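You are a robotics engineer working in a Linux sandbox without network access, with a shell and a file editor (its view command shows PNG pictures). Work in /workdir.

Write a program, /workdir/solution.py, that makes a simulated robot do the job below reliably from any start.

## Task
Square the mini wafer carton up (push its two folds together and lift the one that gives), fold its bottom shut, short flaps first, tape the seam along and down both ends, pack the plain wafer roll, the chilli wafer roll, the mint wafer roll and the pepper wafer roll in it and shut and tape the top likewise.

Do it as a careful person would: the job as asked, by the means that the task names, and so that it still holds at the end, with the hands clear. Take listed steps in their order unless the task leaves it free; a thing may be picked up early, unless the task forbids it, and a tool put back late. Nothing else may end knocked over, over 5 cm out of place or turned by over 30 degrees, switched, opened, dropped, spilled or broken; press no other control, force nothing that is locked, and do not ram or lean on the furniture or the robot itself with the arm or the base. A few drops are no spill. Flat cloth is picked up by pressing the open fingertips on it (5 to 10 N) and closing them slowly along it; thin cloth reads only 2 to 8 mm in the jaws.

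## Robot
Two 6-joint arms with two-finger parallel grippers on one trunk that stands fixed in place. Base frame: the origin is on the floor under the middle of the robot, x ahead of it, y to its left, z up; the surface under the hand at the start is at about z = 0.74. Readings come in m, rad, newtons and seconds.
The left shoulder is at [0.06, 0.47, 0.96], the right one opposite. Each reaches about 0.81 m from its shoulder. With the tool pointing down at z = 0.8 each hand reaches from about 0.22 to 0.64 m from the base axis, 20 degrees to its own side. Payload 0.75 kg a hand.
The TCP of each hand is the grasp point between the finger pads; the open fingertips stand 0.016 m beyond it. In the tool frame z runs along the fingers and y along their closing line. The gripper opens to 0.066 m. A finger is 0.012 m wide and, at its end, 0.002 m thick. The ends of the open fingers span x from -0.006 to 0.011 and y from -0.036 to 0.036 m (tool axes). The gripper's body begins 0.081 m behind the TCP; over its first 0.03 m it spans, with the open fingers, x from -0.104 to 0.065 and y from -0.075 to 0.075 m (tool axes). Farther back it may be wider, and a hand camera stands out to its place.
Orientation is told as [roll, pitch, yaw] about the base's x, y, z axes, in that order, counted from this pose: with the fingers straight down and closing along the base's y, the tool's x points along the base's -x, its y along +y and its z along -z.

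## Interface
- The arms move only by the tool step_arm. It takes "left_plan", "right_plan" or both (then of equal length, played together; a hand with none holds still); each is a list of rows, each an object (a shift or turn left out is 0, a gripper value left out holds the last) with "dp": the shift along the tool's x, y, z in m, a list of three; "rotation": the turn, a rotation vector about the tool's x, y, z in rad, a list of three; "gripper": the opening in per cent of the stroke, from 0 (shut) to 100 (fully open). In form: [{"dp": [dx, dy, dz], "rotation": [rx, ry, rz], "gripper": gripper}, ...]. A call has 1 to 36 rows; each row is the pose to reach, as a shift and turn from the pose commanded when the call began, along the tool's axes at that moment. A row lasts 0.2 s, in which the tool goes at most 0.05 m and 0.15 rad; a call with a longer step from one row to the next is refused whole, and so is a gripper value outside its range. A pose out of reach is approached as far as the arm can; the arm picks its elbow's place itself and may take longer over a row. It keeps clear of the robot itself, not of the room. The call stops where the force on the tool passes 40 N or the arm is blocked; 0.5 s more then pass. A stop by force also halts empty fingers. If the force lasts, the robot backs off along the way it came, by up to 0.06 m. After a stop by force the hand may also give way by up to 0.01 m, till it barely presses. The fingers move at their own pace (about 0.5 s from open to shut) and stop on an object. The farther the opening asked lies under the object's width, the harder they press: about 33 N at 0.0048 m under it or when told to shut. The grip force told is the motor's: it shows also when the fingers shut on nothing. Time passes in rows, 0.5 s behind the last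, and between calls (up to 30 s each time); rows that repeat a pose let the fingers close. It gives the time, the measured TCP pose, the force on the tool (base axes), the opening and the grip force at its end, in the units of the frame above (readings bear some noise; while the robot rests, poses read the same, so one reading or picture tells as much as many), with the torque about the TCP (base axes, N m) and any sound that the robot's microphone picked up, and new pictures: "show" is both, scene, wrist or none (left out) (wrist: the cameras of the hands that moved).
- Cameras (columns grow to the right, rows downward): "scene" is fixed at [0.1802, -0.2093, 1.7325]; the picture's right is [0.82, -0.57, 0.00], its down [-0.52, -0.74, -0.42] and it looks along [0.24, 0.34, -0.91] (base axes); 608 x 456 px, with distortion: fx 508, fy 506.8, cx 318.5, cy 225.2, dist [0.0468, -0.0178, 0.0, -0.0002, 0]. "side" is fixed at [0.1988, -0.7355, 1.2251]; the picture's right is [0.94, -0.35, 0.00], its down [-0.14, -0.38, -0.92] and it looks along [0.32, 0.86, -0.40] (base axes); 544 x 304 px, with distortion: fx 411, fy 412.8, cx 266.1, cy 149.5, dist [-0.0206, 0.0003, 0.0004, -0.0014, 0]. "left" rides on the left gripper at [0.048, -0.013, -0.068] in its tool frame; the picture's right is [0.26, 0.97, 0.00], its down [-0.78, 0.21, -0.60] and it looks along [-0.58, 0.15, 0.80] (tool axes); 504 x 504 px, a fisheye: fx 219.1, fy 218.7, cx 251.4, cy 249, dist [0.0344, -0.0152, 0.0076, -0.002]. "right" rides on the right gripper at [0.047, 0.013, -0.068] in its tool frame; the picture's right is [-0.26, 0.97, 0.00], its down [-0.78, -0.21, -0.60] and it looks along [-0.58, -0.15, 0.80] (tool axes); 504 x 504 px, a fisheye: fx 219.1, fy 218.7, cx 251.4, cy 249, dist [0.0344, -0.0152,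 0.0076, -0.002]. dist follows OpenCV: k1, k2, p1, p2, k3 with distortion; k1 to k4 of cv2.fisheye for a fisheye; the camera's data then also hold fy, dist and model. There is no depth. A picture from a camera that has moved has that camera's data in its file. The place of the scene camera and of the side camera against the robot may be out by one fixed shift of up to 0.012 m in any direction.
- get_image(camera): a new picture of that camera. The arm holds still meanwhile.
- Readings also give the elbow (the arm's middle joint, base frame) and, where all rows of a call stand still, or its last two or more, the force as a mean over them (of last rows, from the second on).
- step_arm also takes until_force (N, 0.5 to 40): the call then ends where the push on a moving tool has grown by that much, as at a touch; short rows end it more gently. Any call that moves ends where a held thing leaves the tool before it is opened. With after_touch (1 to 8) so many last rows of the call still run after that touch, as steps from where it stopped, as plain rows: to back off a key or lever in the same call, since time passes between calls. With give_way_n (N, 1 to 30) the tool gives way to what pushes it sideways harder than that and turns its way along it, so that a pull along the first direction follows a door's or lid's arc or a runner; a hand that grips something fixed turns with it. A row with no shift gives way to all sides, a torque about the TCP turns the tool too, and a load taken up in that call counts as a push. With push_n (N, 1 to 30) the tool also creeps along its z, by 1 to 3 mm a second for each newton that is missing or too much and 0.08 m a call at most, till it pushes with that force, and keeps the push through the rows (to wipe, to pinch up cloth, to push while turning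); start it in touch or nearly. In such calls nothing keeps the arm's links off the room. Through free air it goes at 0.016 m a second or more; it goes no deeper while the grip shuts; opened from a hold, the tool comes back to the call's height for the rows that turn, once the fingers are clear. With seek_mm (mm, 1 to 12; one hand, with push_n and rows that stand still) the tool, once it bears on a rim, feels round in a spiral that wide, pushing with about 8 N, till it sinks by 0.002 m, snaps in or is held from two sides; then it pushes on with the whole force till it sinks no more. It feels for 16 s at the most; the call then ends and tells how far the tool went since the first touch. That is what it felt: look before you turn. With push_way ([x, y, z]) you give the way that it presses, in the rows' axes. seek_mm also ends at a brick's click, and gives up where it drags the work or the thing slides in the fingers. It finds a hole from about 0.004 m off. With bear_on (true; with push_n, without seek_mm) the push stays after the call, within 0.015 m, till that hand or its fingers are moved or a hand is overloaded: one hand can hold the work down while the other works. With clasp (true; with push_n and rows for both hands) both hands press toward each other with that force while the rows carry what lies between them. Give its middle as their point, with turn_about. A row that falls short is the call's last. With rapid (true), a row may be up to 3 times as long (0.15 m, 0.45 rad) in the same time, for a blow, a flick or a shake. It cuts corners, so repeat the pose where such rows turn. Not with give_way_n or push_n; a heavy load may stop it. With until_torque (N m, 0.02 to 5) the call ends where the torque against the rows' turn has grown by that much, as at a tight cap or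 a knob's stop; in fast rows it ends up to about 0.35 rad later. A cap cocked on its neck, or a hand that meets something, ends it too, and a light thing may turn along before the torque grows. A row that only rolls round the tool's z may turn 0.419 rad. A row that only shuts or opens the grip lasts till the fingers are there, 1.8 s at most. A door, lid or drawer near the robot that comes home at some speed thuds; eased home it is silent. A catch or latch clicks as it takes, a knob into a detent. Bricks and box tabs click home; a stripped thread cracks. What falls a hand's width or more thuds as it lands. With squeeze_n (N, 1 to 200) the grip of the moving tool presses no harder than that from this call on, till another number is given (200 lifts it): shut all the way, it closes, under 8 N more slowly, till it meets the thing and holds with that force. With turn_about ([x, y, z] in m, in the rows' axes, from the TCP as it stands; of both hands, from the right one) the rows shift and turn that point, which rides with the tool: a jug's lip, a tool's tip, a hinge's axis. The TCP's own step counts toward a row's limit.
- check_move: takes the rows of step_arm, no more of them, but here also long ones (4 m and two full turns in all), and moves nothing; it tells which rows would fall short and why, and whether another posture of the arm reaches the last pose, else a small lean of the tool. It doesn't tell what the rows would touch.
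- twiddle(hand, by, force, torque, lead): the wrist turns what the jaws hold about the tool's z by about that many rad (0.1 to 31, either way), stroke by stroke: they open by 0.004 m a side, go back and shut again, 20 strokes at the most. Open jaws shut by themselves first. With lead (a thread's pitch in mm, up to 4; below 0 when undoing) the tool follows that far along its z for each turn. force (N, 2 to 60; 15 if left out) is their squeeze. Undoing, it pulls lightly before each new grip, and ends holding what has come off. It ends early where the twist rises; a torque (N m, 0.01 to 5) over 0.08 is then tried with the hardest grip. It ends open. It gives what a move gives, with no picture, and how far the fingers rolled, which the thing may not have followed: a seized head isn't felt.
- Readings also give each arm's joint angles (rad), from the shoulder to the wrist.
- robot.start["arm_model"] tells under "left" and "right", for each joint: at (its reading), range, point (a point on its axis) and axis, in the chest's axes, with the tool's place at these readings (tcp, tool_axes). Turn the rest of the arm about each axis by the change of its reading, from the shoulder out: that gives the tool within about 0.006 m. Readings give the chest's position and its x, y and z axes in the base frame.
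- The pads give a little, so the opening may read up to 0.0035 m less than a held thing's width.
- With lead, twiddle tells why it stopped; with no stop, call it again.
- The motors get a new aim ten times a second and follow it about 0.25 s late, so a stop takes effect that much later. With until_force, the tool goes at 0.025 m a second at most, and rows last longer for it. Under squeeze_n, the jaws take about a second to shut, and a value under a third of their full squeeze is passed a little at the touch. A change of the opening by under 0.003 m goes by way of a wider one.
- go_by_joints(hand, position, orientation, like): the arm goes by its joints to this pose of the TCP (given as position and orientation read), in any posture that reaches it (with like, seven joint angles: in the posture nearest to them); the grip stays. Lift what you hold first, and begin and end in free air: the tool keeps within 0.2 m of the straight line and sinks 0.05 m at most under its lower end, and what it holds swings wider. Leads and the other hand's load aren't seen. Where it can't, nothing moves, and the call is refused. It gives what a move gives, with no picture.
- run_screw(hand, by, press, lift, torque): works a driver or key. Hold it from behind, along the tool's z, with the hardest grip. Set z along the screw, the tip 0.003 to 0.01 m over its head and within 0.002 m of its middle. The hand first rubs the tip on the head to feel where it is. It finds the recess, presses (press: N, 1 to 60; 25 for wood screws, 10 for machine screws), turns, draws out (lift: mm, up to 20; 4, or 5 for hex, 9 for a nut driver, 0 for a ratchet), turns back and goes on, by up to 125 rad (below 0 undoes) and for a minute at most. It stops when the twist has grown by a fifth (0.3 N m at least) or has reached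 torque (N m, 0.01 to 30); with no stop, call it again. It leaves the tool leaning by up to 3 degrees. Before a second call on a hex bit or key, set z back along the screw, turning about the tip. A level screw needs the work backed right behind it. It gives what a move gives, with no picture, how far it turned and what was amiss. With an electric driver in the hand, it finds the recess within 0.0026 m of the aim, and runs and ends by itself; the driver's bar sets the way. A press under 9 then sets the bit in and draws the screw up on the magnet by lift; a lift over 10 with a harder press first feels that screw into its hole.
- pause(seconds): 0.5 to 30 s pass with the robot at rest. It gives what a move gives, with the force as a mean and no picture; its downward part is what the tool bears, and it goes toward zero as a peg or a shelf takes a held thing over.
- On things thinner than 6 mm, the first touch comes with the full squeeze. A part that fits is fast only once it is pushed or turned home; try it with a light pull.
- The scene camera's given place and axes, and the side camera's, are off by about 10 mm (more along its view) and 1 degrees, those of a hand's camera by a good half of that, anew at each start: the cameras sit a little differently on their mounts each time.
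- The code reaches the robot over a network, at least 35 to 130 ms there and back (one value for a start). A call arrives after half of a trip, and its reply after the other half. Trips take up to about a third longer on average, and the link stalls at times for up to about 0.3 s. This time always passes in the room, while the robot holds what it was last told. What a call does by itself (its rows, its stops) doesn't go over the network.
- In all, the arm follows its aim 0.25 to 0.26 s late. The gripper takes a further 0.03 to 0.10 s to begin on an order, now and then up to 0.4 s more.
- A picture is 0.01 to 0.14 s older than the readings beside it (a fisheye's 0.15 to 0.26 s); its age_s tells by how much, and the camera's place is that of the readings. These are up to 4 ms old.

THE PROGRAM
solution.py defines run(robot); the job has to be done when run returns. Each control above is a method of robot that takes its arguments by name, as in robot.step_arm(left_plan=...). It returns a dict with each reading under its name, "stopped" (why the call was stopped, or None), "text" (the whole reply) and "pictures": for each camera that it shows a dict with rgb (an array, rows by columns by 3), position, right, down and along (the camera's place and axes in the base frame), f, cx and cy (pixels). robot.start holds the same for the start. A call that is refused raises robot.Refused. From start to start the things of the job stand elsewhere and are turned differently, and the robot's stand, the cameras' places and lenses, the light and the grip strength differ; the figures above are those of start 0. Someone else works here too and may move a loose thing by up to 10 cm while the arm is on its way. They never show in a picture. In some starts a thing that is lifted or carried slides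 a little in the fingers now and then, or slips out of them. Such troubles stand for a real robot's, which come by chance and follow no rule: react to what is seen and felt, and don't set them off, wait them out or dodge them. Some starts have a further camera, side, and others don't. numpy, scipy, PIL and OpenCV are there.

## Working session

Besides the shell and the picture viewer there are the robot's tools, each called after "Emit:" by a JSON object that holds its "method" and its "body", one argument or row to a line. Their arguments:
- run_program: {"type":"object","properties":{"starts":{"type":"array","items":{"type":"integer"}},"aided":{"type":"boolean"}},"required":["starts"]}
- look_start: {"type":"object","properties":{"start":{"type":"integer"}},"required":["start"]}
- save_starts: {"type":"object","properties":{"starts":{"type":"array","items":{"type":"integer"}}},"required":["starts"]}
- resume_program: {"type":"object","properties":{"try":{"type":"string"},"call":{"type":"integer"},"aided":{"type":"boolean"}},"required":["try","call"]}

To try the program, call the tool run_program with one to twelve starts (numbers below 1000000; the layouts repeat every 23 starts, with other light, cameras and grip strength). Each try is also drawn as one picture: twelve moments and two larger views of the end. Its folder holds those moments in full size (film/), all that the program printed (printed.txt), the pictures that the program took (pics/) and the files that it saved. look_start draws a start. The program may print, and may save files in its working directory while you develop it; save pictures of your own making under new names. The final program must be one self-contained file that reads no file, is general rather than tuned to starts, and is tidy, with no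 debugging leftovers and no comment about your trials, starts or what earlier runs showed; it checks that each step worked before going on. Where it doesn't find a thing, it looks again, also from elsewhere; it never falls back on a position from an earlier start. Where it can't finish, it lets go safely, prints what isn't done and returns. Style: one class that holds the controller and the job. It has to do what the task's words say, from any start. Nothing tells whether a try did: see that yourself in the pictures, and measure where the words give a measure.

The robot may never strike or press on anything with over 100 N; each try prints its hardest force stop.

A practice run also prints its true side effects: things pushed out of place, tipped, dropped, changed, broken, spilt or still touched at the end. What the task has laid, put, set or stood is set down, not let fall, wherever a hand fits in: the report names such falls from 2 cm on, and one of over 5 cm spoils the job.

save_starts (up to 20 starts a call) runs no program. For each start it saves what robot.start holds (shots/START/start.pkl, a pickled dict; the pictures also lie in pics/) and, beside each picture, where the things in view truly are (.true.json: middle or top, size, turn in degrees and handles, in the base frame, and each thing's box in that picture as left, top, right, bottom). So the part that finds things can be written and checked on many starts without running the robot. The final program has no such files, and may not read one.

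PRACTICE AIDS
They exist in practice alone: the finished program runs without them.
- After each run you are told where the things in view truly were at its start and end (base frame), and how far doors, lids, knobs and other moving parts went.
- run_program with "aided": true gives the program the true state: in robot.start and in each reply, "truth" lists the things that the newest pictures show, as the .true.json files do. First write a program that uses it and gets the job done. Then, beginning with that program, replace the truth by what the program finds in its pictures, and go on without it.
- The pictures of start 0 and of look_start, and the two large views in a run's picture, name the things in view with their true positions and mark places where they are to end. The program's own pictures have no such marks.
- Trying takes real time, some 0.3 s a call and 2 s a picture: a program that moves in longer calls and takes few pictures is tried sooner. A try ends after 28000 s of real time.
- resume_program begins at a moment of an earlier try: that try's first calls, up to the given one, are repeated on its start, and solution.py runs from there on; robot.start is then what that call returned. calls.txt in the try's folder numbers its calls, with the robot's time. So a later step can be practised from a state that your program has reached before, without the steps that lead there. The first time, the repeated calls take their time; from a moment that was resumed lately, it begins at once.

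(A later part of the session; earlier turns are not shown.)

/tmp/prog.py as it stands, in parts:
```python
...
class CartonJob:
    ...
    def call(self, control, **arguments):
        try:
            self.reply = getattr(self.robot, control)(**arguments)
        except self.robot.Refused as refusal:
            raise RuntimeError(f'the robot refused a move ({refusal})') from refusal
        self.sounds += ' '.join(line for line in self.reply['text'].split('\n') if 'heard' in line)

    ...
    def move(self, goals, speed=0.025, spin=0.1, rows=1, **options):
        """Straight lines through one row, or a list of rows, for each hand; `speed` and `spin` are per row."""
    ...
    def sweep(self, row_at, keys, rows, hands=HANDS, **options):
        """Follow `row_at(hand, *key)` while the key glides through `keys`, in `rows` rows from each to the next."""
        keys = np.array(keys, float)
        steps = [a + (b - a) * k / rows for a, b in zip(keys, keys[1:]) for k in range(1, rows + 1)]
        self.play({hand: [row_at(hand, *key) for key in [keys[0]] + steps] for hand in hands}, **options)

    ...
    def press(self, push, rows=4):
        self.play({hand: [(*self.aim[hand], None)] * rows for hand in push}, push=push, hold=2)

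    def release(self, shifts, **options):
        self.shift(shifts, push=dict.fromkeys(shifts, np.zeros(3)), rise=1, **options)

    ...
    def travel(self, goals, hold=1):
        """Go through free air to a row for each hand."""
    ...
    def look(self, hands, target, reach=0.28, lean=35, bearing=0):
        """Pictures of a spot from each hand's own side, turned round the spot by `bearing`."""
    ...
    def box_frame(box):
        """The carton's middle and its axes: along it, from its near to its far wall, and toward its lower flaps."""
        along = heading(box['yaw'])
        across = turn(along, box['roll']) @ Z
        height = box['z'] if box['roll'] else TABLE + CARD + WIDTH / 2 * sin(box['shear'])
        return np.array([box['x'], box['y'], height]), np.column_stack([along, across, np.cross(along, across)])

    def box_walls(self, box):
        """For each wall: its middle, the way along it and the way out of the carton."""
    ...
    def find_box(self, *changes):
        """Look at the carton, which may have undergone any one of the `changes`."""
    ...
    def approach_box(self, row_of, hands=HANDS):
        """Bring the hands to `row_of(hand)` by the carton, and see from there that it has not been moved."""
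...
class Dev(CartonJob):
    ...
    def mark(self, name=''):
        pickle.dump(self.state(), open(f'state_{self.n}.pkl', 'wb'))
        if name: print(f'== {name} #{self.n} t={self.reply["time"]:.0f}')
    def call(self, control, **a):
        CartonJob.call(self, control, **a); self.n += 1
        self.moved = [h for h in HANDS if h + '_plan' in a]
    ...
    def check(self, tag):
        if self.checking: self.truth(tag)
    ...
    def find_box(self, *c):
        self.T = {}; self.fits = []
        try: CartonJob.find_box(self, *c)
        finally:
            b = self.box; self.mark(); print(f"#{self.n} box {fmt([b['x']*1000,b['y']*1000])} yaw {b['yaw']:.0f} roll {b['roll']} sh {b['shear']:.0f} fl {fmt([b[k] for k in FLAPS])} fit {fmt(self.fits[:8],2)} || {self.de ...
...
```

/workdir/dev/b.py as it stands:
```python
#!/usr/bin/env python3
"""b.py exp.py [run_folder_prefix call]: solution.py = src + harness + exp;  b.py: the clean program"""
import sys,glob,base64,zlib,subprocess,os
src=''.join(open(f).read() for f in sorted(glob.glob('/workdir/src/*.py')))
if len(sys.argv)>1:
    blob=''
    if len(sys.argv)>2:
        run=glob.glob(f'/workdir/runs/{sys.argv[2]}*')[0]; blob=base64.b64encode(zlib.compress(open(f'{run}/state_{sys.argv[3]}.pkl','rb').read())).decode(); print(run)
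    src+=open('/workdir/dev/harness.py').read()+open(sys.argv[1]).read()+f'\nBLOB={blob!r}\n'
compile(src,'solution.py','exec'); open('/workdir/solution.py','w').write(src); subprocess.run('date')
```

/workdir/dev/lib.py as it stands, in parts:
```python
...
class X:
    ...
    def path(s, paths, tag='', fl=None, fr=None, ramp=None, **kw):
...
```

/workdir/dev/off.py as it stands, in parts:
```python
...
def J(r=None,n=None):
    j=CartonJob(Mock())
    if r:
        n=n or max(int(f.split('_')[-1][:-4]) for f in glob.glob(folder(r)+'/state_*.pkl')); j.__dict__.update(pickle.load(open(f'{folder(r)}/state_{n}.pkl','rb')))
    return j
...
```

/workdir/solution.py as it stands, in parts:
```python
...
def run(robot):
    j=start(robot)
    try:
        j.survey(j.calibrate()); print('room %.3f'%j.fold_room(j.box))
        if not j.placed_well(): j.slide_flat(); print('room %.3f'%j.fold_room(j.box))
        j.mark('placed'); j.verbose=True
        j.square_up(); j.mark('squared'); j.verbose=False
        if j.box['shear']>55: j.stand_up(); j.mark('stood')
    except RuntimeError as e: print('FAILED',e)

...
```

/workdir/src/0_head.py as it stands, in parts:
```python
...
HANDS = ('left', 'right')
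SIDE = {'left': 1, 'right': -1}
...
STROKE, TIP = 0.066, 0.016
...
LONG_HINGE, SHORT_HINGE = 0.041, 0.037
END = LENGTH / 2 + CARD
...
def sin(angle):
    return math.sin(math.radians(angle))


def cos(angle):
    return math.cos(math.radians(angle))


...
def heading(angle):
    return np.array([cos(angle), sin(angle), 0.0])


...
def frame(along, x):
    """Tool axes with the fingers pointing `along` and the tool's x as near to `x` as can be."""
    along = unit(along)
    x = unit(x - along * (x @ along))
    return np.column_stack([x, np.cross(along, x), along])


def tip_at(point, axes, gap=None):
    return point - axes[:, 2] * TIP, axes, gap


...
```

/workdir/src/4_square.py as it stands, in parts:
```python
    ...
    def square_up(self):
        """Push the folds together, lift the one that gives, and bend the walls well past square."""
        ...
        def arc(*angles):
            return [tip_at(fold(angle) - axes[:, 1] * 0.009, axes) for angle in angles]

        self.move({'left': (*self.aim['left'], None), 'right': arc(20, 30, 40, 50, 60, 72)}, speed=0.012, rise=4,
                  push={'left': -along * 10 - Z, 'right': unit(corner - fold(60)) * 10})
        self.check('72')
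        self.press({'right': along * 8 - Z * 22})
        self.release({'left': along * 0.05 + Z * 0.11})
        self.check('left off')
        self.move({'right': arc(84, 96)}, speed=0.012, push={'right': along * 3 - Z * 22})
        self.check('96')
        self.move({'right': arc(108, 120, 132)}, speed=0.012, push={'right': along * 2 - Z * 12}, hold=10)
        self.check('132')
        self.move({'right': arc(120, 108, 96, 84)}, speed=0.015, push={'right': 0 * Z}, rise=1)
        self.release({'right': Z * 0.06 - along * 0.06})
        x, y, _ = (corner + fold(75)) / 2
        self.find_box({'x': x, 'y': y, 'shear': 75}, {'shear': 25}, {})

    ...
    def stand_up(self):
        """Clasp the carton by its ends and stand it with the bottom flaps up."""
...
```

Emit:
{"method": "run_program", "body": {
  "starts": [15,1,3],
  "aided": true
}}

```text
start 15: the program ran to its end; ended at 141 s after 67 calls; force stops 1, the hardest at 41 N; side effects: mixed case right is still touched; mixed case back is still touched; mixed case left is still touched; picture: runs/065_start15/film.png
truly, at the start (base frame, m): mini wafer carton middle [0.365, 0.032, 0.742], turned -90.0 degrees; plain wafer roll middle [0.25, 0.27, 0.765], turned -88.0 degrees; mini wafer carton inside top [0.33, 0.032, 0.816], turned -90.0 degrees; chilli wafer roll middle [0.336, 0.262, 0.765], turned -93.0 degrees; mint wafer roll middle [0.422, 0.27, 0.765], turned -89.0 degrees; pepper wafer roll middle [0.508, 0.262, 0.765], turned -92.0 degrees; mini wafer carton front bottom flap middle [0.287, 0.032, 0.742], turned to 0.0 degrees (shut 90.0, open 0.0); mini wafer carton back bottom flap middle [0.287, -0.112, 0.751], turned to 0.0 degrees (shut 90.0, open 0.0);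 mini wafer carton left bottom flap middle [0.291, 0.08, 0.748], turned to 0.0 degrees (shut 90.0, open 0.0); mini wafer carton back wall middle [0.365, -0.112, 0.751], turned to 178.0 degrees (shut 90.0, open 0.0); mini wafer carton left wall middle [0.365, 0.08, 0.748], turned to 2.0 degrees (shut 90.0, open 0.0); mini wafer carton front top flap middle [0.443, 0.032, 0.742], turned to 0.0 degrees (shut 90.0, open 0.0); mini wafer carton back top flap middle [0.443, -0.112, 0.751], turned to 0.0 degrees (shut 90.0, open 0.0); mini wafer carton left top flap middle [0.439, 0.08, 0.748], turned to 0.0 degrees (shut 90.0, open 0.0)
truly, at the end (base frame, m): mini wafer carton middle [0.372, 0.002, 0.75], turned -93.0 degrees; plain wafer roll middle [0.25, 0.27, 0.765], turned -88.0 degrees; mini wafer carton inside top [0.338, -0.001, 0.824], turned -93.0 degrees; chilli wafer roll middle [0.336, 0.262, 0.765], turned -93.0 degrees; mint wafer roll middle [0.422, 0.27, 0.765], turned -89.0 degrees; pepper wafer roll middle [0.508, 0.262, 0.765], turned -92.0 degrees; mini wafer carton left wall middle [0.381, 0.171, 0.813], turned to 135.0 degrees (shut 90.0, open 0.0); mini wafer carton right wall middle [0.369, -0.071, 0.799], turned to 135.0 degrees (shut 90.0, open 0.0); mini wafer carton left bottom flap middle [0.308, 0.174, 0.813], turned to 0.0 degrees (shut 90.0, open 0.0); mini wafer carton right top flap middle [0.442, -0.075, 0.799], turned to 0.0 degrees (shut 90.0, open 0.0); mini wafer carton left top flap middle [0.455, 0.167, 0.813], turned to 0.0 degrees (shut 90.0, open 0.0); mini wafer carton right bottom flap middle [0.295, -0.067, 0.799], turned to 0.0 degrees (shut 90.0, open 0.0); mini wafer carton back wall middle [0.378, 0.097, 0.863], turned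 to 45.0 degrees (shut 90.0, open 0.0); mini wafer carton front top flap middle [0.45, -0.002, 0.75], turned to 0.3 degrees (shut 90.0, open 0.0); mini wafer carton front bottom flap middle [0.295, 0.006, 0.75], turned to 0.2 degrees (shut 90.0, open 0.0); mini wafer carton back bottom flap middle [0.3, 0.101, 0.863], turned to 0.0 degrees (shut 90.0, open 0.0)
truly, parts that move: mini wafer carton front bottom flap turns from 90 (shut) to 0 (open) degrees: 0 at the start, 0 to 0.2 on the way, 0.2 at the end; mini wafer carton back bottom flap turns from 90 (shut) to 0 (open) degrees: 0 at the start, 0 to 0 on the way, 0 at the end; mini wafer carton left bottom flap turns from 90 (shut) to 0 (open) degrees: 0 at the start, 0 to 0 on the way, 0 at the end; mini wafer carton back wall turns from 90 (shut) to 0 (open) degrees: 178 at the start, 45 to 178 on the way, 45 at the end; mini wafer carton left wall turns from 90 (shut) to 0 (open) degrees: 2 at the start, 2 to 135 on the way, 135 at the end; mini wafer carton front top flap turns from 90 (shut) to 0 (open) degrees: 0 at the start, 0 to 0.3 on the way, 0.3 at the end; mini wafer carton back top flap turns from 90 (shut) to 0 (open) degrees: 0 at the start, 0 to 0 on the way, 0 at the end; mini wafer carton left top flap turns from 90 (shut) to 0 (open) degrees: 0 at the start, 0 to 0 on the way, 0 at the end
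#38 box 362,-38 yaw 90 roll 0 sh 2 fl 0,0,0,0 fit 1.00 || wall 2 bot 0/0/0/? top 0/0/0/? c=365,-40,746 yaw -90 tilt 0
room -0.001
   approach 0.001 0.99598676
#48 box 356,-46 yaw 87 roll 0 sh 2 fl 0,0,0,0 fit 0.97 || wall 2 bot 0/0/0/? top 0/0/0/? c=359,-48,746 yaw -93 tilt 0
room 0.006
== placed #48 t=115
   approach 0.001 0.88562727
#52 square_up |l 367,160,757 e=-0,1,0 F=1,-1,1 g=2/0 |r 346,-260,761 e=2,-1,1 F=1,-0,2 g=18/0 
#53 square_up |l 367,159,742 e=-0,-0,5 F=-9,10,16 g=3/0 |r 346,-259,745 e=2,-1,6 F=-13,-11,24 g=19/1 
#54 square_up |l 369,151,742 e=2,4,2 F=-5,9,7 g=2/0 |r 348,-247,748 e=3,-0,4 F=-2,-4,-2 g=18/0 
#55 square_up |l 369,148,742 e=2,1,1 F=-2,24,4 g=0/0 |r 349,-245,749 e=4,1,5 F=-3,-21,-1 g=14/0 
#56 square_up |r 350,-243,776 e=5,1,2 F=-1,-20,-0 g=15/0 
#57 square_up |l 368,143,742 e=2,-4,1 F=-3,15,5 g=2/0 |r 352,-149,881 e=2,-2,3 F=-7,-18,7 g=16/0 
#59 72 wall 75 bot 0/?/0/0 top 0/0/0/0 c=361,-3,815 yaw -94 tilt 1
#60 square_up |r 351,-150,879 e=1,-3,1 F=-1,-15,28 g=18/0 
#61 square_up |l 368,198,849 e=-2,1,-1 F=3,-2,-2 g=2/0 
#63 left off wall 75 bot 0/0/0/0 top ?/0/0/0 c=361,-1,814 yaw -94 tilt 0
#64 square_up |r 354,-89,882 e=0,-2,-2 F=2,-2,19 g=20/5 
#66 96 wall 100 bot ?/0/0/0 top 0/0/0/0 c=363,29,815 yaw -94 tilt 0
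#67 square_up |r 370,-30,851 e=0,0,0 F=1,-2,6 g=17/0  STOP stopped in row 10 (right hand): the force on the tool passed its limit
FAILED stopped in row 10 (right hand): the force on the tool passed its limit at 41 N (the readings are from after the stop); the commanded pose is now the measured one

start 1: the program ran to its end; ended at 138 s after 67 calls; force stops 1, the hardest at 40 N; side effects: mixed case right is still touched; mixed case back is still touched; mixed case left is still touched; picture: runs/065_start1/film.png
truly, at the start (base frame, m): mini wafer carton middle [0.432, 0.033, 0.742], turned -88.0 degrees; plain wafer roll middle [0.285, 0.288, 0.765], turned -98.0 degrees; mini wafer carton inside top [0.398, 0.031, 0.816], turned -88.0 degrees; chilli wafer roll middle [0.394, 0.282, 0.765], turned -91.0 degrees; mint wafer roll middle [0.472, 0.322, 0.765], turned -102.0 degrees; pepper wafer roll middle [0.559, 0.294, 0.765], turned -103.0 degrees; mini wafer carton front bottom flap middle [0.355, 0.03, 0.742], turned to 0.0 degrees (shut 90.0, open 0.0); mini wafer carton left bottom flap middle [0.357, 0.077, 0.748], turned to 0.0 degrees (shut 90.0, open 0.0); mini wafer carton back bottom flap middle [0.36, -0.115, 0.751], turned to 0.0 degrees (shut 90.0, open 0.0); mini wafer carton left wall middle [0.431, 0.08, 0.748], turned to 2.0 degrees (shut 90.0, open 0.0); mini wafer carton right bottom flap middle [0.366, -0.163, 0.744], turned to -0.0 degrees (shut 90.0, open 0.0); mini wafer carton back wall middle [0.438, -0.112, 0.751], turned to 178.0 degrees (shut 90.0, open 0.0); mini wafer carton front top flap middle [0.51, 0.035, 0.742], turned to 0.0 degrees (shut 90.0, open 0.0); mini wafer carton left top flap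 middle [0.504, 0.083, 0.748], turned to 0.0 degrees (shut 90.0, open 0.0); mini wafer carton back top flap middle [0.515, -0.109, 0.751], turned to 0.0 degrees (shut 90.0, open 0.0); red tape gun middle [0.434, -0.326, 0.769], turned 10.0 degrees
truly, at the end (base frame, m): mini wafer carton middle [0.385, 0.005, 0.75], turned -89.0 degrees; plain wafer roll middle [0.285, 0.288, 0.765], turned -98.0 degrees; mini wafer carton inside top [0.351, 0.0, 0.824], turned -89.0 degrees; chilli wafer roll middle [0.394, 0.282, 0.765], turned -91.0 degrees; mint wafer roll middle [0.472, 0.322, 0.765], turned -102.0 degrees; pepper wafer roll middle [0.559, 0.294, 0.765], turned -103.0 degrees; mini wafer carton right wall middle [0.386, -0.068, 0.8], turned to 135.0 degrees (shut 90.0, open 0.0); mini wafer carton left wall middle [0.384, 0.174, 0.814], turned to 135.0 degrees (shut 90.0, open 0.0); mini wafer carton left bottom flap middle [0.31, 0.173, 0.814], turned to 0.0 degrees (shut 90.0, open 0.0); mini wafer carton right top flap middle [0.459, -0.068, 0.799], turned to -0.0 degrees (shut 90.0, open 0.0); mini wafer carton right bottom flap middle [0.312, -0.069, 0.799], turned to -0.0 degrees (shut 90.0, open 0.0); mini wafer carton left top flap middle [0.457, 0.174, 0.814], turned to 0.0 degrees (shut 90.0, open 0.0); mini wafer carton back wall middle [0.384, 0.1, 0.863], turned to 45.0 degrees (shut 90.0, open 0.0); mini wafer carton front top flap middle [0.463, 0.006, 0.75], turned to 0.3 degrees (shut 90.0, open 0.0); mini wafer carton front bottom flap middle [0.307, 0.004, 0.75], turned to 0.2 degrees (shut 90.0, open 0.0); mini wafer carton back bottom flap middle [0.307, 0.099, 0.863], turned to 0.0 degrees (shut 90.0, open 0.0)
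truly, parts that move: mini wafer carton front bottom flap turns from 90 (shut) to 0 (open) degrees: 0 at the start, 0 to 0.2 on the way, 0.2 at the end; mini wafer carton left bottom flap turns from 90 (shut) to 0 (open) degrees: 0 at the start, 0 to 0 on the way, 0 at the end; mini wafer carton back bottom flap turns from 90 (shut) to 0 (open) degrees: 0 at the start, 0 to 0 on the way, 0 at the end; mini wafer carton left wall turns from 90 (shut) to 0 (open) degrees: 2 at the start, 2 to 135 on the way, 135 at the end; mini wafer carton right bottom flap turns from 90 (shut) to 0 (open) degrees: -0 at the start, -0 to -0 on the way, -0 at the end; mini wafer carton back wall turns from 90 (shut) to 0 (open) degrees: 178 at the start, 45 to 178 on the way, 45 at the end; mini wafer carton front top flap turns from 90 (shut) to 0 (open) degrees: 0 at the start, 0 to 0.3 on the way, 0.3 at the end; mini wafer carton left top flap turns from 90 (shut) to 0 (open) degrees: 0 at the start, 0 to 0 on the way, 0 at the end
#38 box 432,-40 yaw 92 roll 0 sh 2 fl 0,0,0,0 fit 1.00 || wall 2 bot 0/0/0/-0 top 0/0/0/? c=435,-40,746 yaw -88 tilt 0
room -0.025
   approach 0.002 0.9928069
#48 box 369,-43 yaw 90 roll 0 sh 2 fl 0,0,0,0 fit 0.99 || wall 2 bot 0/0/0/0 top 0/0/0/? c=372,-45,746 yaw -90 tilt 0
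room 0.010
== placed #48 t=113
   approach 0.001 0.9373237
#52 square_up |l 369,164,756 e=-1,1,-0 F=2,-0,2 g=4/0 |r 368,-258,760 e=-0,-2,1 F=-0,0,2 g=19/0 
#53 square_up |l 371,161,742 e=1,-1,5 F=-8,8,16 g=4/1 |r 368,-259,743 e=0,-3,4 F=-11,-9,18 g=19/0 
#54 square_up |l 372,153,742 e=2,3,1 F=-3,7,5 g=4/0 |r 370,-245,745 e=2,-1,2 F=-2,-6,2 g=18/0 
#55 square_up |l 372,151,742 e=2,0,1 F=-5,25,7 g=1/0 |r 373,-245,745 e=5,-0,3 F=-3,-24,2 g=15/0 
#56 square_up |r 373,-241,775 e=5,-0,3 F=-1,-21,1 g=16/0 
#57 square_up |l 371,147,742 e=1,-3,1 F=-0,13,-0 g=4/0 |r 367,-145,880 e=-1,-1,2 F=-7,-15,8 g=18/0 
#59 72 wall 77 bot 0/?/0/-0 top 0/0/0/-0 c=371,1,814 yaw -91 tilt 0
#60 square_up |r 367,-146,878 e=-1,-1,1 F=-2,-14,25 g=19/0 
#61 square_up |l 370,201,852 e=-0,0,1 F=2,-2,-1 g=4/0 
#63 left off wall 77 bot ?/0/0/-0 top ?/0/0/-0 c=371,1,814 yaw -91 tilt 0
#64 square_up |r 368,-86,881 e=-1,-2,-3 F=1,-1,20 g=20/4 
#66 96 wall 100 bot ?/0/0/-0 top 0/0/0/-0 c=372,31,815 yaw -91 tilt 0
#67 square_up |r 383,-29,849 e=0,0,0 F=1,-1,4 g=19/0  STOP stopped in row 10 (right hand): the force on the tool passed its limit
FAILED stopped in row 10 (right hand): the force on the tool passed its limit at 40 N (the readings are from after the stop); the commanded pose is now the measured one

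start 3: the program ran to its end; ended at 135 s after 67 calls; force stops 1, the hardest at 44 N; side effects: mixed case right is still touched; mixed case back is still touched; mixed case left is still touched; picture: runs/065_start3/film.png
truly, at the start (base frame, m): mini wafer carton middle [0.481, 0.055, 0.742], turned -95.0 degrees; plain wafer roll middle [0.289, 0.295, 0.765], turned -76.0 degrees; mini wafer carton inside top [0.447, 0.059, 0.816], turned -95.0 degrees; chilli wafer roll middle [0.374, 0.261, 0.765], turned -87.0 degrees; mint wafer roll middle [0.463, 0.295, 0.765], turned -96.0 degrees; pepper wafer roll middle [0.549, 0.288, 0.765], turned -95.0 degrees; mini wafer carton back bottom flap middle [0.391, -0.082, 0.751], turned to 0.0 degrees (shut 90.0, open 0.0); mini wafer carton front bottom flap middle [0.404, 0.062, 0.742], turned to 0.0 degrees (shut 90.0, open 0.0); mini wafer carton left bottom flap middle [0.412, 0.109, 0.748], turned to 0.0 degrees (shut 90.0, open 0.0); mini wafer carton right bottom flap middle [0.391, -0.13, 0.744], turned to -0.0 degrees (shut 90.0, open 0.0); mini wafer carton back wall middle [0.468, -0.089, 0.751], turned to 178.0 degrees (shut 90.0, open 0.0); mini wafer carton left wall middle [0.485, 0.103, 0.748], turned to 2.0 degrees (shut 90.0, open 0.0); mini wafer carton right wall middle [0.464, -0.136, 0.744], turned to 2.0 degrees (shut 90.0, open 0.0); mini wafer carton back top flap middle [0.545, -0.096, 0.751], turned to 0.0 degrees (shut 90.0, open 0.0); mini wafer carton front top flap middle [0.558, 0.049, 0.742], turned to 0.0 degrees (shut 90.0, open 0.0); mini wafer carton left top flap middle [0.559, 0.096, 0.748], turned to 0.0 degrees (shut 90.0, open 0.0)
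truly, at the end (base frame, m): mini wafer carton middle [0.345, -0.046, 0.749], turned -83.0 degrees; plain wafer roll middle [0.289, 0.295, 0.765], turned -76.0 degrees; mini wafer carton inside top [0.312, -0.055, 0.823], turned -83.0 degrees; chilli wafer roll middle [0.374, 0.261, 0.765], turned -87.0 degrees; mint wafer roll middle [0.463, 0.295, 0.765], turned -96.0 degrees; pepper wafer roll middle [0.549, 0.288, 0.765], turned -95.0 degrees; mini wafer carton left wall middle [0.324, 0.122, 0.812], turned to 135.0 degrees (shut 90.0, open 0.0); mini wafer carton right wall middle [0.355, -0.119, 0.799], turned to 135.0 degrees (shut 90.0, open 0.0); mini wafer carton right top flap middle [0.428, -0.109, 0.799], turned to -0.0 degrees (shut 90.0, open 0.0); mini wafer carton left top flap middle [0.397, 0.131, 0.812], turned to 0.0 degrees (shut 90.0, open 0.0); mini wafer carton left bottom flap middle [0.251, 0.112, 0.812], turned to 0.0 degrees (shut 90.0, open 0.0); mini wafer carton right bottom flap middle [0.282, -0.128, 0.799], turned to 0.0 degrees (shut 90.0, open 0.0); mini wafer carton back wall middle [0.333, 0.049, 0.862], turned to 45.0 degrees (shut 90.0, open 0.0); mini wafer carton front top flap middle [0.422, -0.036, 0.749], turned to 0.3 degrees (shut 90.0, open 0.0); mini wafer carton front bottom flap middle [0.268, -0.056, 0.75], turned to 0.5 degrees (shut 90.0, open 0.0); mini wafer carton back top flap middle [0.41, 0.059, 0.861], turned to 0.0 degrees (shut 90.0, open 0.0)
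truly, parts that move: mini wafer carton back bottom flap turns from 90 (shut) to 0 (open) degrees: 0 at the start, 0 to 0 on the way, 0 at the end; mini wafer carton front bottom flap turns from 90 (shut) to 0 (open) degrees: 0 at the start, 0 to 0.5 on the way, 0.5 at the end; mini wafer carton left bottom flap turns from 90 (shut) to 0 (open) degrees: 0 at the start, 0 to 0 on the way, 0 at the end; mini wafer carton right bottom flap turns from 90 (shut) to 0 (open) degrees: -0 at the start, -0 to -0 on the way, 0 at the end; mini wafer carton back wall turns from 90 (shut) to 0 (open) degrees: 178 at the start, 45 to 178 on the way, 45 at the end; mini wafer carton left wall turns from 90 (shut) to 0 (open) degrees: 2 at the start, 2 to 135 on the way, 135 at the end; mini wafer carton right wall turns from 90 (shut) to 0 (open) degrees: 2 at the start, 2 to 135 on the way, 135 at the end; mini wafer carton back top flap turns from 90 (shut) to 0 (open) degrees: 0 at the start, 0 to 0 on the way, 0 at the end
#38 box 476,-19 yaw 85 roll 0 sh 2 fl 0,0,0,0 fit 0.99 || wall 2 bot 0/0/0/-0 top 0/0/0/-0 c=475,-17,746
room 0.006
   approach 0.002 0.99920404
#48 box 343,-92 yaw 97 roll 0 sh 2 fl 0,0,0,0 fit 0.99 || wall 2 bot ?/0/0/0 top ?/0/0/-0 c=342,-91,746 yaw -83 tilt 0
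room 0.013
== placed #48 t=111
   approach 0.001 0.9781111
#52 square_up |l 319,114,755 e=-1,2,-2 F=0,1,2 g=3/0 |r 367,-304,758 e=-1,0,-1 F=0,2,1 g=19/0 
#53 square_up |l 322,111,742 e=2,-1,6 F=-7,10,15 g=3/1 |r 366,-304,745 e=-2,-0,5 F=-15,-10,26 g=19/0 
#54 square_up |l 322,101,743 e=2,2,1 F=-4,10,7 g=3/0 |r 371,-294,747 e=5,-2,4 F=-0,-4,-1 g=19/0 
#55 square_up |l 324,100,742 e=3,-0,1 F=-7,26,5 g=0/0 |r 372,-292,747 e=5,-0,4 F=2,-22,-1 g=16/0 
#56 square_up |r 370,-289,777 e=4,-0,4 F=2,-21,1 g=16/0 
#57 square_up |l 325,96,742 e=4,-4,1 F=-2,15,2 g=3/0 |r 356,-195,880 e=2,-3,2 F=-4,-18,9 g=17/0 
#59 72 wall 76 bot 0/?/0/0 top 0/0/0/-0 c=337,-47,815 yaw -84 tilt 1
#60 square_up |r 356,-196,879 e=2,-3,1 F=2,-16,31 g=18/0 
#61 square_up |l 315,150,850 e=-1,1,-2 F=2,-3,-2 g=3/0 
#63 left off wall 76 bot 0/0/0/0 top ?/0/0/-0 c=336,-45,814 yaw -84 tilt 0
#64 square_up |r 348,-134,882 e=0,-1,-3 F=3,0,19 g=20/4 
#66 96 wall 100 bot ?/0/0/0 top 0/0/0/-0 c=332,-14,815 yaw -84 tilt 0
#67 square_up |r 354,-81,850 e=0,0,0 F=1,-2,4 g=19/0  STOP stopped in row 10 (right hand): the force on the tool passed its limit
FAILED stopped in row 10 (right hand): the force on the tool passed its limit at 44 N (the readings are from after the stop); the commanded pose is now the measured one
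```

```bash
cd /workdir && for n in 045 057 058 059; do echo "--- $n"; sed -n '/^def run/,/^BLOB/p' runs/${n}_start15/solution.py | grep -v ^BLOB; cut -c1-200 runs/${n}_start15/printed.txt | grep -v '^   T' | head -26; done
```

```text
--- 045
def run(robot):
    x = X(robot); resume(x,BLOB); mock=x.r.__class__.__name__=='Mock'
    C0,a0=np.array([0.387,-0.063,0.889]),84; C1,a1=np.array([0.37,-0.10,0.889]),149
    OFF={'left':np.array([0.01,0.008,0.004]),'right':np.array([-0.004,0,0])}
    def f(h,k):
        t,gap,z=k; C=C0+(C1-C0)*t; a=a0+(a1-a0)*t; sg=1 if h=='left' else -1
        at=(84+50*t) if h=='left' else (84+30*t)
        return tipto(C+OFF[h]+sg*az(a)*(0.124+gap)+Z*z,frame(-sg*az(at)*sd(27)-Z*cd(27),x=-Z if h=='left' else Z))+(0,)
    x.joints('left',*f('left',[0,0.0,0.11])[:2])
    gpath(x,f,[[0,0.0,0.11],[0,0.03,0.09],[0,0.025,-0.02],[0,-0.001,-0.02]],n=5)
    gpath(x,f,[[0,-0.001,-0.02],[1,-0.001,-0.02]],n=16)
    gpath(x,f,[[1,-0.001,-0.02],[1,0.02,-0.015],[1,0.02,0.1]],n=4); T=x.truth()
    C,a=boxc(T,140); print(C,a)
    if mock: C,a=C1,145
    C[2]=0.8965; u=az(a); r=0.015; W=Z*3.4; w=az(a-90)
    H=np.array([0.295,-0.409,0.769]); G=H+0.04*az(10)+[-0.004,0,0]; RG=rpyd(0,0,184)
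    x.joints('right',G+Z*0.14,RG)
    x.go(right=(G-Z*0.005,RG),v=0.02,gr=100,hold=2); x.go(gr=0,hold=3,tag='grip')
    x.go(right=[(G+az(4)*0.2*(1-cd(t))+Z*0.2*sd(t),RG) for t in (10,20,30,40,50)],v=0.015,fr=W,hold=1)
    x.by(right=[0,0,0.08],hold=1)
    gam=51; A=np.array([cd(gam),0,sd(gam)]); B=np.array([0,-1.,0]); GG=(0.198*A-0.03*B,np.column_stack([A,B,np.cross(A,B)]))
    x.swing(right=gunat(GG,C-u*0.18+Z*0.06,u,0),hold=2,tag='hang')
    if not mock: print(gunmeas(x,'side',C,u))
    RL=frame(-u*sd(35)-Z*cd(35),x=-Z); P=C+u*0.04-Z*0.0075
    x.joints("left",*tipto(P+Z*0.12,RL)); x.go(left=tipto(P+Z*0.06,RL),gl=100,hold=1); x.pic('left')
    x.go(left=tipto(P+Z*0.008,RL),v=0.008,fl=[0,0,-14],hold=2,tag='hold'); x.truth(); x.pic('left')

#91  walls r/b/l 89.9/90.1/89.9 bottom f/b/l/r 52/51.9/87/87 top f/b/l/r -0.2/1.2/0/? | C [0.329, -0.158, 0.854] yaw -36.0 tilt 90
[ 0.3726 -0.0982  0.889 ] 144.0
#94 grip |r 331,-403,766 e=1,-1,2 eR=0,-0,1 F=0,0,3 g=22.0/22
#97 hang |r 542,-221,1156 e=-0,1,2 eR=-0,0,-0 F=-5,-2,-7 g=22.0/22
   roller s,l,z [-181.   10.   57.] psi 0 lat -0 twist 0.2 M [0.02, 0.1, 0.03]
(array([0.1354, 0.0276, 0.1509]), array([[ 0.6268, -0.0018,  0.7792],
       [-0.0028, -1.    ,  0.    ],
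       [ 0.7791, -0.0022, -0.6268]]))
#102 hold |l 332,-68,914 e=-1,2,3 eR=0,-0,1 F=-3,2,27 g=64.6/0
#104  walls r/b/l 89.9/90.1/89.9 bottom f/b/l/r 90.3/84.8/90/90 top f/b/l/r ?/-2.8/0/? | C [0.327, -0.155, 0.854] yaw -38.0 tilt 90
--- 057
def run(robot):
    x = X(robot); resume(x,BLOB); mock=x.r.__class__.__name__=='Mock'
    C,a=np.array([0.378,-0.0835,0.8965]),142; u=az(a); r=0.015; W=Z*3.4; w=az(a-90)
    G=(np.array([0.1354,0.0276,0.1509]),np.array([[0.6268,-0.0018,0.7792],[-0.0028,-1,0],[0.7791,-0.0022,-0.6268]]))
    m=(lambda: G) if mock else lambda: gunmeas(x,'side',C,u)
    def g(s,z,psi,roll=0):
        p,R=gunat(G,C+u*s+Z*z,u,psi); return p,R@Rz(math.radians(roll))
    e=0.1236
    p,R=x.cmd['left']; tip=p+R[:,2]*0.016
    x.go(right=[g(-e-r-0.03,0.03,-10),g(-e-r-0.015,-0.038,-10)],v=0.015,hold=1); G=m()
    z=-0.038
    for roll in (0,6,11,15):
        x.go(right=g(-e-r,z,-10,roll),fr=W+u*5,v=0.005,w=0.04,hold=1,tag=f'roll{roll}'); z+=0.002
        if 'rip' in x.last['text']: break
    x.go(right=g(-e-r,-0.005,-10,roll),v=0.006,hold=1,tag='up'); m()
    x.go(right=g(-e-r-0.01,0.03,-10,0),fr=W,v=0.006,w=0.04,hold=1,tag='edge'); m()

   roller s,l,z [-154.   -1.  -44.] psi -10 lat 0 twist 0.0 M [-0.01, 0.06, 0.04]
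#111 roll0 |r 541,-196,1048 e=-2,4,-4 eR=-1,-0,1 F=9,1,-2 g=21.8/22
#112 roll6 |r 541,-195,1054 e=-2,4,-0 eR=-1,-1,2 F=3,-2,-7 g=22.7/22
#113 roll11 |r 541,-196,1056 e=-2,3,-0 eR=-1,-1,3 F=4,-3,-8 g=23.5/22
#114 up |r 540,-196,1085 e=-3,4,-0 eR=-1,-1,3 F=0,-2,-6 g=23.8/22
   roller s,l,z [-139.   -1.   -8.] psi -8 lat 1 twist 7.3 M [-0.36, -0.8, 0.08]
#116 edge |r 551,-206,1118 e=-0,-0,-2 eR=-0,-0,-0 F=-5,-2,-6 g=21.8/22
   roller s,l,z [-151.   -5.   24.] psi -9 lat -2 twist 0.6 M [0.04, -0.06, -0.05]
--- 058
def run(robot):
    x = X(robot); resume(x,BLOB); mock=x.r.__class__.__name__=='Mock'
    C,a=np.array([0.378,-0.0835,0.8965]),142; u=az(a); r=0.015; W=Z*3.4; w=az(a-90)
    G=(np.array([0.1354,0.0276,0.1509]),np.array([[0.6268,-0.0018,0.7792],[-0.0028,-1,0],[0.7791,-0.0022,-0.6268]]))
    m=(lambda: G) if mock else lambda: gunmeas(x,'side',C,u)
    def g(s,z,psi,roll=0):
        p,R=gunat(G,C+u*s+Z*z,u,psi); return p,R@Rz(math.radians(roll))
    e=0.1236; G=m()
    x.go(right=g(-e+0.008,0.028,-10),v=0.008,hold=1)
    x.go(right=g(-e+0.008,r,-10),fr=W-Z*6,v=0.004,hold=1,tag='down'); m()
    x.go(right=g(-0.015,r,0),v=0.008,hold=1)
    x.by(left=Z*0.05+u*0.02,fl=[0,0,0],ramp=2)
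    RL=frame(-az(80)*sd(50)-Z*cd(50),x=Z); P=C+w*0.058+u*0.0
    x.by(left=[0,0.08,0.03],gl=0)
    x.swing(left=tipto(P+Z*0.05+w*0.03+u*0.03,RL)); x.go(left=tipto(P+Z*0.02,RL)); x.go(left=tipto(P+Z*0.004,RL),v=0.008,fl=[0,0,-14],hold=1)
    x.go(right=[g(0.05,r,15),g(e-0.003,r,25,-2)],v=0.008,hold=1,tag='top4'); m()
    x.go(right=g(e+0.005,r+0.012,25),fr=W,v=0.008)
    x.go(right=[g(e+r+0.006,0.02,55),g(e+r+0.005,0.002,62)],v=0.008,hold=1,tag='out'); m()
    x.go(right=g(e+r,0.002,63,-8),fr=W-u*7,v=0.004,w=0.04,hold=1,tag='wall'); m()
    x.go(right=g(e+r,-0.055,63,-8),v=0.006,hold=1,tag='wall2'); m()
    for psi in (55,45,38,30):
        x.go(right=g(e+r,-0.055,psi,-8),v=0.006,w=0.05,hold=1,tag=f'psi{psi}'); m()
        if 'snap' in x.last['text']: break
    x.go(right=g(e+r+0.04,-0.05,psi),fr=W,v=0.006,hold=1,tag='away'); m()

   roller s,l,z [-151.   -5.   24.] psi -9 lat -2 twist 0.6 M [0.06, -0.03, -0.06]
#120 down |r 525,-183,1106 e=-1,1,-2 eR=-0,1,-0 F=6,2,4 g=21.6/22
   roller s,l,z [-111.    1.   13.] psi -11 lat 0 twist 0.2 M [0.14, 0.28, 0.03]
#122 ['heard: rip, rip, rip']
#128 top4 |r 245,36,1108 e=2,-2,-1 eR=-1,-1,0 F=1,-5,2 g=21.7/22
   roller s,l,z [98.  8. 17.] psi 29 lat 2 twist 2.5 M [-0.19, -0.34, 0.04]
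#130 ['heard: rip']
#131 out |r 140,118,1018 e=-1,1,-1 eR=1,1,-0 F=1,-4,-3 g=21.6/22
   roller s,l,z [141.   4.  -6.] psi 61 lat 1 twist -0.0 M [0.27, 0.27, 0.08]
#133 wall |r 144,114,1015 e=1,-1,-2 eR=2,1,-1 F=-5,13,-4 g=24.1/22
   roller s,l,z [141.  19. -16.] psi 58 lat 4 twist -7.3 M [0.83, 0.8, -0.02]
#135 wall2 |r 144,114,960 e=2,-1,1 eR=2,1,-1 F=-5,5,-1 g=24.2/22
   roller s,l,z [141.  25. -70.] psi 58 lat 6 twist -7.5 M [0.73, 0.81, -0.14]
#137 psi55 |r 160,102,979 e=2,-3,-3 eR=2,1,-2 F=-5,12,-5 g=24.2/22
   roller s,l,z [140.  28. -71.] psi 50 lat 6 twist -7.6 M [0.69, 0.77, -0.19]
#139 psi45 |r 180,86,1007 e=2,-2,1 eR=1,0,-2 F=-4,12,-2 g=24.2/22
   roller s,l,z [139.  24. -62.] psi 42 lat 6 twist -6.8 M [0.51, 0.45, -0.05]
#141 psi38 |r 193,74,1025 e=-2,-0,5 eR=2,0,-1 F=-7,11,0 g=24.2/22
   roller s,l,z [146.  22. -58.] psi 34 lat 5 twist -7.4 M [0.51, 0.56, -0.04]
#143 psi30 |r 212,60,1043 e=-3,1,10 eR=3,1,-2 F=-6,12,3 g=24.2/22
   roller s,l,z [151.  21. -53.] psi 25 lat 5 twist -7.3 M [0.68, 0.63, 0.0]
#145 away |r 183,83,1037 e=-0,-0,-1 eR=0,0,-0 F=0,-6,-6 g=23.6/22
   roller s,l,z [196.   8. -61.] psi 23 lat 2 twist -5.7 M [0.23, 0.06, 0.11]
--- 059
def run(robot):
    x = X(robot); resume(x,BLOB); mock=x.r.__class__.__name__=='Mock'
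    C,a=np.array([0.375,-0.085,0.8965]),142; u=az(a); r=0.015; W=Z*3.4; w=az(a-90)
    G=(np.array([0.1354,0.0276,0.1509]),np.array([[0.6268,-0.0018,0.7792],[-0.0028,-1,0],[0.7791,-0.0022,-0.6268]]))
    m=(lambda: G) if mock else lambda: gunmeas(x,'side',C,u)
    def g(s,z,psi,roll=0):
        p,R=gunat(G,C+u*s+Z*z,u,psi); return p,R@Rz(math.radians(roll))
    e=0.1236
    for k,(P,f) in enumerate([(g(e+r,-0.075,45,-8),None),(g(e+r+0.03,-0.075,45),W),(g(e+r+0.06,-0.08,40),W),(g(e+r+0.09,-0.06,25),W),(g(e+r+0.09,0.02,15),W)]):
        x.go(right=P,fr=f,v=0.008,w=0.05,hold=1,tag=f'k{k}'); m()
        if 'snap' in x.last['text']: break
    x.go(right=g(e+r+0.08,0.0,20),fr=W,v=0.01,hold=1,tag='away'); m()

#141 k0 |r 172,85,993 e=-3,0,8 eR=2,1,-1 F=-8,13,2 g=24.1/22
   roller s,l,z [143.  15. -77.] psi 41 lat 3 twist -7.1 M [0.38, 0.5, 0.02]
#143 k1 |r 151,103,984 e=-1,-0,-1 eR=1,1,-0 F=1,-6,-4 g=23.5/22
   roller s,l,z [182.  13. -94.] psi 38 lat 3 twist -6.0 M [0.27, 0.18, 0.07]
#145 k2 |r 138,114,986 e=-2,1,-4 eR=0,1,-0 F=-0,-4,-5 g=23.6/22
   roller s,l,z [ 214.   10. -100.] psi 33 lat 2 twist -6.2 M [0.2, 0.11, -0.07]
#147 away |r 174,87,1092 e=-2,2,-4 eR=0,0,0 F=0,-1,-6 g=23.2/22
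   roller s,l,z [234.   1. -13.] psi 15 lat -0 twist -5.0 M [0.13, 0.07, -0.04]
```

```bash
cd /workdir && python - <<'E'
p='/workdir/src/4_square.py'; s=open(p).read()
s=s.replace("arc(108, 120, 132)","arc(106, 116, 125)").replace("arc(120, 108, 96, 84)","arc(115, 105, 95, 82)")
for t in ("72","left off","96"): s=s.replace(f"        self.check('{t}')\n","")
open(p,'w').write(s)
E
cat > src/5_shut.py <<'E'

    # ------------------------------------------------------------------ shutting the flaps

    def flap_row(self, hand, name, angle, radius=0.055, off=0.004, along=0.0):
        """A shut fingertip `off` the outside of an upper flap that is folded in by `angle`."""
        middle, edge, out = self.box_walls(self.box)[name]
        inward = -heading(self.box['yaw']) * SIDE[hand]
        if name in HANDS:
            hinge, out, axes = middle + Z * SHORT_HINGE, -inward, frame(inward * sin(50) - Z * cos(50), -X)
        else:
            hinge, axes = middle + Z * LONG_HINGE + edge * along, frame(inward * sin(45) - Z * cos(45), Z)
        return tip_at(hinge + (Z * cos(angle) - out * sin(angle)) * radius + (out * cos(angle) + Z * sin(angle)) * off,
                      axes, 0)

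    def rim_row(self, hand, aside, lean, twist, gap, out=0.0, up=0.0):
        """A finger that lies over an end's rim, `aside` from its middle, and holds the short flap down. The hand
        leans toward the robot and twists, so that its other finger can fold the far long flap."""
        middle, edge, _ = self.box_walls(self.box)[hand]
        inward, far = -heading(self.box['yaw']) * SIDE[hand], heading(self.box['yaw'] - 90)
        far, upright = far * cos(lean) + Z * sin(lean), Z * cos(lean) - far * sin(lean)
        fingers, back = inward * sin(54) - upright * cos(54), inward * cos(54) + upright * sin(54)
        across, back = far * cos(twist) + back * sin(twist), back * cos(twist) - far * sin(twist)
        rim = middle + edge * aside + Z * (SHORT_HINGE + up) - inward * out
        return tip_at(rim + fingers * 0.036 + back * 0.0108 + across * (gap / 2 + 0.0117), frame(fingers, back), gap)

    def crease_short_flaps(self):
        """Bend both short flaps well in, so that they spring back only part of the way. This squares the walls."""
        def row(hand, angle, radius=0.05, off=0.004):
            return self.flap_row(hand, hand, angle, radius, off)

        self.approach_box(lambda hand: row(hand, 0, 0.08, 0.05))
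        self.sweep(row, [(0, 0.08, 0.05), (0, 0.05, 0.02), (0, 0.05, 0.004)], 3)
        self.sweep(row, [(0,), (112,)], 14, hold=8)
        self.check('creased')
        self.sweep(row, [(112, 0.05, 0.004), (60, 0.05, 0.02), (40, 0.06, 0.06)], 4)
        self.find_box({'left': 55, 'right': 55, 'shear': 87})

    def shut_flaps(self):
        """Hold the short flaps down, fold the long ones over them and press these flat."""
        def row(hand, lean, twist, gap, out, up):
            if hand == 'left':
                return self.rim_row(hand, -0.041, 0, 0, 0, out, up)
            return self.rim_row(hand, 0.021, lean, twist, gap, out, up)

        over, down = (8, 12, STROKE, 0.04, 0.07), (8, 12, STROKE, 0, RIM)
        half, most, whole = (25, 25, 0.062, 0, RIM), (37, 34, 0.045, 0, RIM), (39, 35, 0.03, 0, RIM)
        self.approach_box(lambda hand: row(hand, *over))
        self.sweep(row, [over, (8, 12, STROKE, 0.005, 0.03), down], 5)
        self.press(dict.fromkeys(HANDS, -Z * 11))
        self.check('short')
        self.sweep(row, [down, half, most, whole], 4, ['right'])
        self.check('far')
        self.release({'left': heading(self.box['yaw']) * 0.06 + Z * 0.09})
        self.move({'left': [self.flap_row('left', 'near', 0, 0.11, 0.03, -0.01),
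                            self.flap_row('left', 'near', 0, 0.06, 0.025, -0.01)]})
        self.move({'left': [self.flap_row('left', 'near', angle, 0.06, 0.005, -0.01) for angle in (0, 20, 40)]}, 0.008)
        self.check('near40')
        self.move({'left': [self.flap_row('left', 'near', angle, 0.055, 0.003, -0.01) for angle in (65, 90)]}, 0.008,
                  push={'left': -Z * 12})
        self.check('near90')
        self.sweep(row, [whole, most, half], 3, ['right'], push={'right': 0 * Z})
        self.sweep(row, [half, (25, 25, 0.062, 0.06, 0.045), (25, 25, 0.062, 0.06, 0.12)], 4, ['right'])
        self.move({'right': [self.flap_row('right', 'far', 20, 0.11, 0.02, -0.035),
                             self.flap_row('right', 'far', 25, 0.058, 0.015, -0.035)]})
        self.move({'right': [self.flap_row('right', 'far', angle, along=-0.035) for angle in (35, 50, 70, 90)]}, 0.008,
                  push={'right': -Z * 9})
        self.check('both')
        self.call('pause', seconds=10)
        self.release(dict.fromkeys(HANDS, Z * 0.1))
        self.find_box({'near': 52, 'far': 52, 'left': 87, 'right': 87})

    def turn_box(self, x, y, yaw):
        """Take the standing carton between two fingertips and slide it round on the table."""
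        def row(hand, x, y, yaw, out, up):
            bearing = 90 + (yaw - 90) * {'left': 0.8, 'right': 0.45}[hand]
            axes = frame(-heading(bearing) * SIDE[hand] * sin(27) - Z * cos(27), -Z * SIDE[hand])
            return tip_at(np.array([x, y, self.box['z'] + up]) + heading(yaw) * SIDE[hand] * (END + out), axes, 0)

        self.approach_box(lambda hand: row(hand, self.box['x'], self.box['y'], self.box['yaw'], 0.035, 0.13))
        start, end = [self.box[key] for key in ('x', 'y', 'yaw')], [x, y, yaw]
        self.sweep(row, [start + [0.035, 0.13], start + [0.025, 0.013], start + [-0.002, 0.013]], 5)
        self.sweep(row, [start + [-0.002, 0.013], end + [-0.002, 0.013]], 18, hold=2)
        self.sweep(row, [end + [-0.002, 0.013], end + [0.025, 0.016], end + [0.035, 0.13]], 4)
        self.find_box({'x': x, 'y': y, 'yaw': yaw})
E
sed -i 's/^FLAPS = /RIM = 0.002\nFLAPS = /' src/0_head.py
cat > dev/x.py <<'E'
def run(robot):
    j=start(robot)
    try:
        j.square_up(); j.mark('squared')
        j.stand_up(); j.mark('stood')
        j.crease_short_flaps(); j.mark('creased')
        j.shut_flaps(); j.mark('shut')
        j.turn_box(0.372,-0.092,144); j.mark('turned')
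    except RuntimeError as e: print('FAILED',e)
E
cat >> dev/off.py <<'E'
def dry(r,n):
    j=J(r,n); j.check=j.note=lambda *a:0; j.mark=lambda *a:print('ok',a,j.robot.rows)
    def fb(*c): j.box={**j.box,**(c[0] if c else {})}; j.look(HANDS,j.box_frame(j.box)[0],0.34,35,0)
    j.find_box=fb; j.snap=lambda h:0; j.approach_box=lambda f,hands=HANDS: j.travel({h:f(h) for h in hands}); j.pose=lambda h: j.aim[h]
    return j
E
cat > dev/dry.py <<'E'
"""dry.py exp run call: run the experiment on the mock robot, then build it"""
import sys,os; sys.path.insert(0,'/workdir/dev')
import off
code=open(sys.argv[1]).read().replace('except RuntimeError','except KeyError')
g=dict(vars(off)); g['start']=lambda robot: off.dry(sys.argv[2],int(sys.argv[3])); exec(code,g); g['run'](None)
os.system('python /workdir/dev/b.py '+' '.join(sys.argv[1:]))
E
python dev/dry.py dev/x.py 065_start1 48
```

```text
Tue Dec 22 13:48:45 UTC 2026
/workdir/runs/065_start1
ok ('squared',) 114
ok ('stood',) 208
ok ('creased',) 261
ok ('shut',) 410
ok ('turned',) 479
```

Emit:
{"method": "resume_program", "body": {
  "try": "065_start1",
  "call": 48,
  "aided": true
}}

```text
start 1: the program crashed; ended at 114 s after 0 calls; force stops 0; side effects: none; picture: runs/066_start1/film.png
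truly, at the start (base frame, m): mini wafer carton middle [0.432, 0.033, 0.742], turned -88.0 degrees; plain wafer roll middle [0.285, 0.288, 0.765], turned -98.0 degrees; mini wafer carton inside top [0.398, 0.031, 0.816], turned -88.0 degrees; chilli wafer roll middle [0.394, 0.282, 0.765], turned -91.0 degrees; mint wafer roll middle [0.472, 0.322, 0.765], turned -102.0 degrees; pepper wafer roll middle [0.559, 0.294, 0.765], turned -103.0 degrees; mini wafer carton front bottom flap middle [0.355, 0.03, 0.742], turned to 0.0 degrees (shut 90.0, open 0.0); mini wafer carton left bottom flap middle [0.357, 0.077, 0.748], turned to 0.0 degrees (shut 90.0, open 0.0); mini wafer carton back bottom flap middle [0.36, -0.115, 0.751], turned to 0.0 degrees (shut 90.0, open 0.0); mini wafer carton left wall middle [0.431, 0.08, 0.748], turned to 2.0 degrees (shut 90.0, open 0.0); mini wafer carton right bottom flap middle [0.366, -0.163, 0.744], turned to -0.0 degrees (shut 90.0, open 0.0); mini wafer carton back wall middle [0.438, -0.112, 0.751], turned to 178.0 degrees (shut 90.0, open 0.0); mini wafer carton front top flap middle [0.51, 0.035, 0.742], turned to 0.0 degrees (shut 90.0, open 0.0); mini wafer carton left top flap middle [0.504, 0.083, 0.748], turned to 0.0 degrees (shut 90.0, open 0.0); mini wafer carton back top flap middle [0.515, -0.109, 0.751], turned to 0.0 degrees (shut 90.0, open 0.0); red tape gun middle [0.434, -0.326, 0.769], turned 10.0 degrees
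truly, at the end (base frame, m): mini wafer carton middle [0.373, 0.028, 0.742], turned -90.0 degrees; plain wafer roll middle [0.285, 0.288, 0.765], turned -98.0 degrees; mini wafer carton inside top [0.338, 0.028, 0.816], turned -90.0 degrees; chilli wafer roll middle [0.394, 0.282, 0.765], turned -91.0 degrees; mint wafer roll middle [0.472, 0.322, 0.765], turned -102.0 degrees; pepper wafer roll middle [0.559, 0.294, 0.765], turned -103.0 degrees; mini wafer carton left wall middle [0.373, 0.076, 0.748], turned to 2.0 degrees (shut 90.0, open 0.0); mini wafer carton back wall middle [0.372, -0.117, 0.751], turned to 178.0 degrees (shut 90.0, open 0.0); mini wafer carton left bottom flap middle [0.299, 0.076, 0.748], turned to 0.0 degrees (shut 90.0, open 0.0); mini wafer carton right bottom flap middle [0.298, -0.164, 0.744], turned to 0.0 degrees (shut 90.0, open 0.0); mini wafer carton left top flap middle [0.446, 0.076, 0.748], turned to 0.0 degrees (shut 90.0, open 0.0); red tape gun middle [0.434, -0.326, 0.769], turned 10.0 degrees; mini wafer carton back top flap middle [0.45, -0.117, 0.751], turned to 0.0 degrees (shut 90.0, open 0.0); mini wafer carton back bottom flap middle [0.294, -0.116, 0.751], turned to 0.0 degrees (shut 90.0, open 0.0); mini wafer carton front bottom flap middle [0.295, 0.029, 0.742], turned to 0.1 degrees (shut 90.0, open 0.0); mini wafer carton front top flap middle [0.45, 0.028, 0.742], turned to 0.1 degrees (shut 90.0, open 0.0)
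truly, parts that move: mini wafer carton front bottom flap turns from 90 (shut) to 0 (open) degrees: 0 at the start, 0 to 0.1 on the way, 0.1 at the end; mini wafer carton left bottom flap turns from 90 (shut) to 0 (open) degrees: 0 at the start, 0 to 0 on the way, 0 at the end; mini wafer carton back bottom flap turns from 90 (shut) to 0 (open) degrees: 0 at the start, 0 to 0 on the way, 0 at the end; mini wafer carton left wall turns from 90 (shut) to 0 (open) degrees: 2 at the start, 2 to 2 on the way, 2 at the end; mini wafer carton right bottom flap turns from 90 (shut) to 0 (open) degrees: -0 at the start, -0 to -0 on the way, 0 at the end; mini wafer carton back wall turns from 90 (shut) to 0 (open) degrees: 178 at the start, 178 to 178 on the way, 178 at the end; mini wafer carton front top flap turns from 90 (shut) to 0 (open) degrees: 0 at the start, 0 to 0.1 on the way, 0.1 at the end; mini wafer carton left top flap turns from 90 (shut) to 0 (open) degrees: 0 at the start, 0 to 0 on the way, 0 at the end
Traceback (most recent call last):
  File "solution.py", line 1092, in run
    j=start(robot)
  File "solution.py", line 1088, in start
    j = Dev(robot); j.cams = list(robot.start['pictures'])
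  File "solution.py", line 199, in __init__
    place, view = self.told_camera(robot.start['pictures'][hand])
                                   ~~~~~~~~~~~~~~~~~~~~~~~^^^^^^
KeyError: 'left'
```

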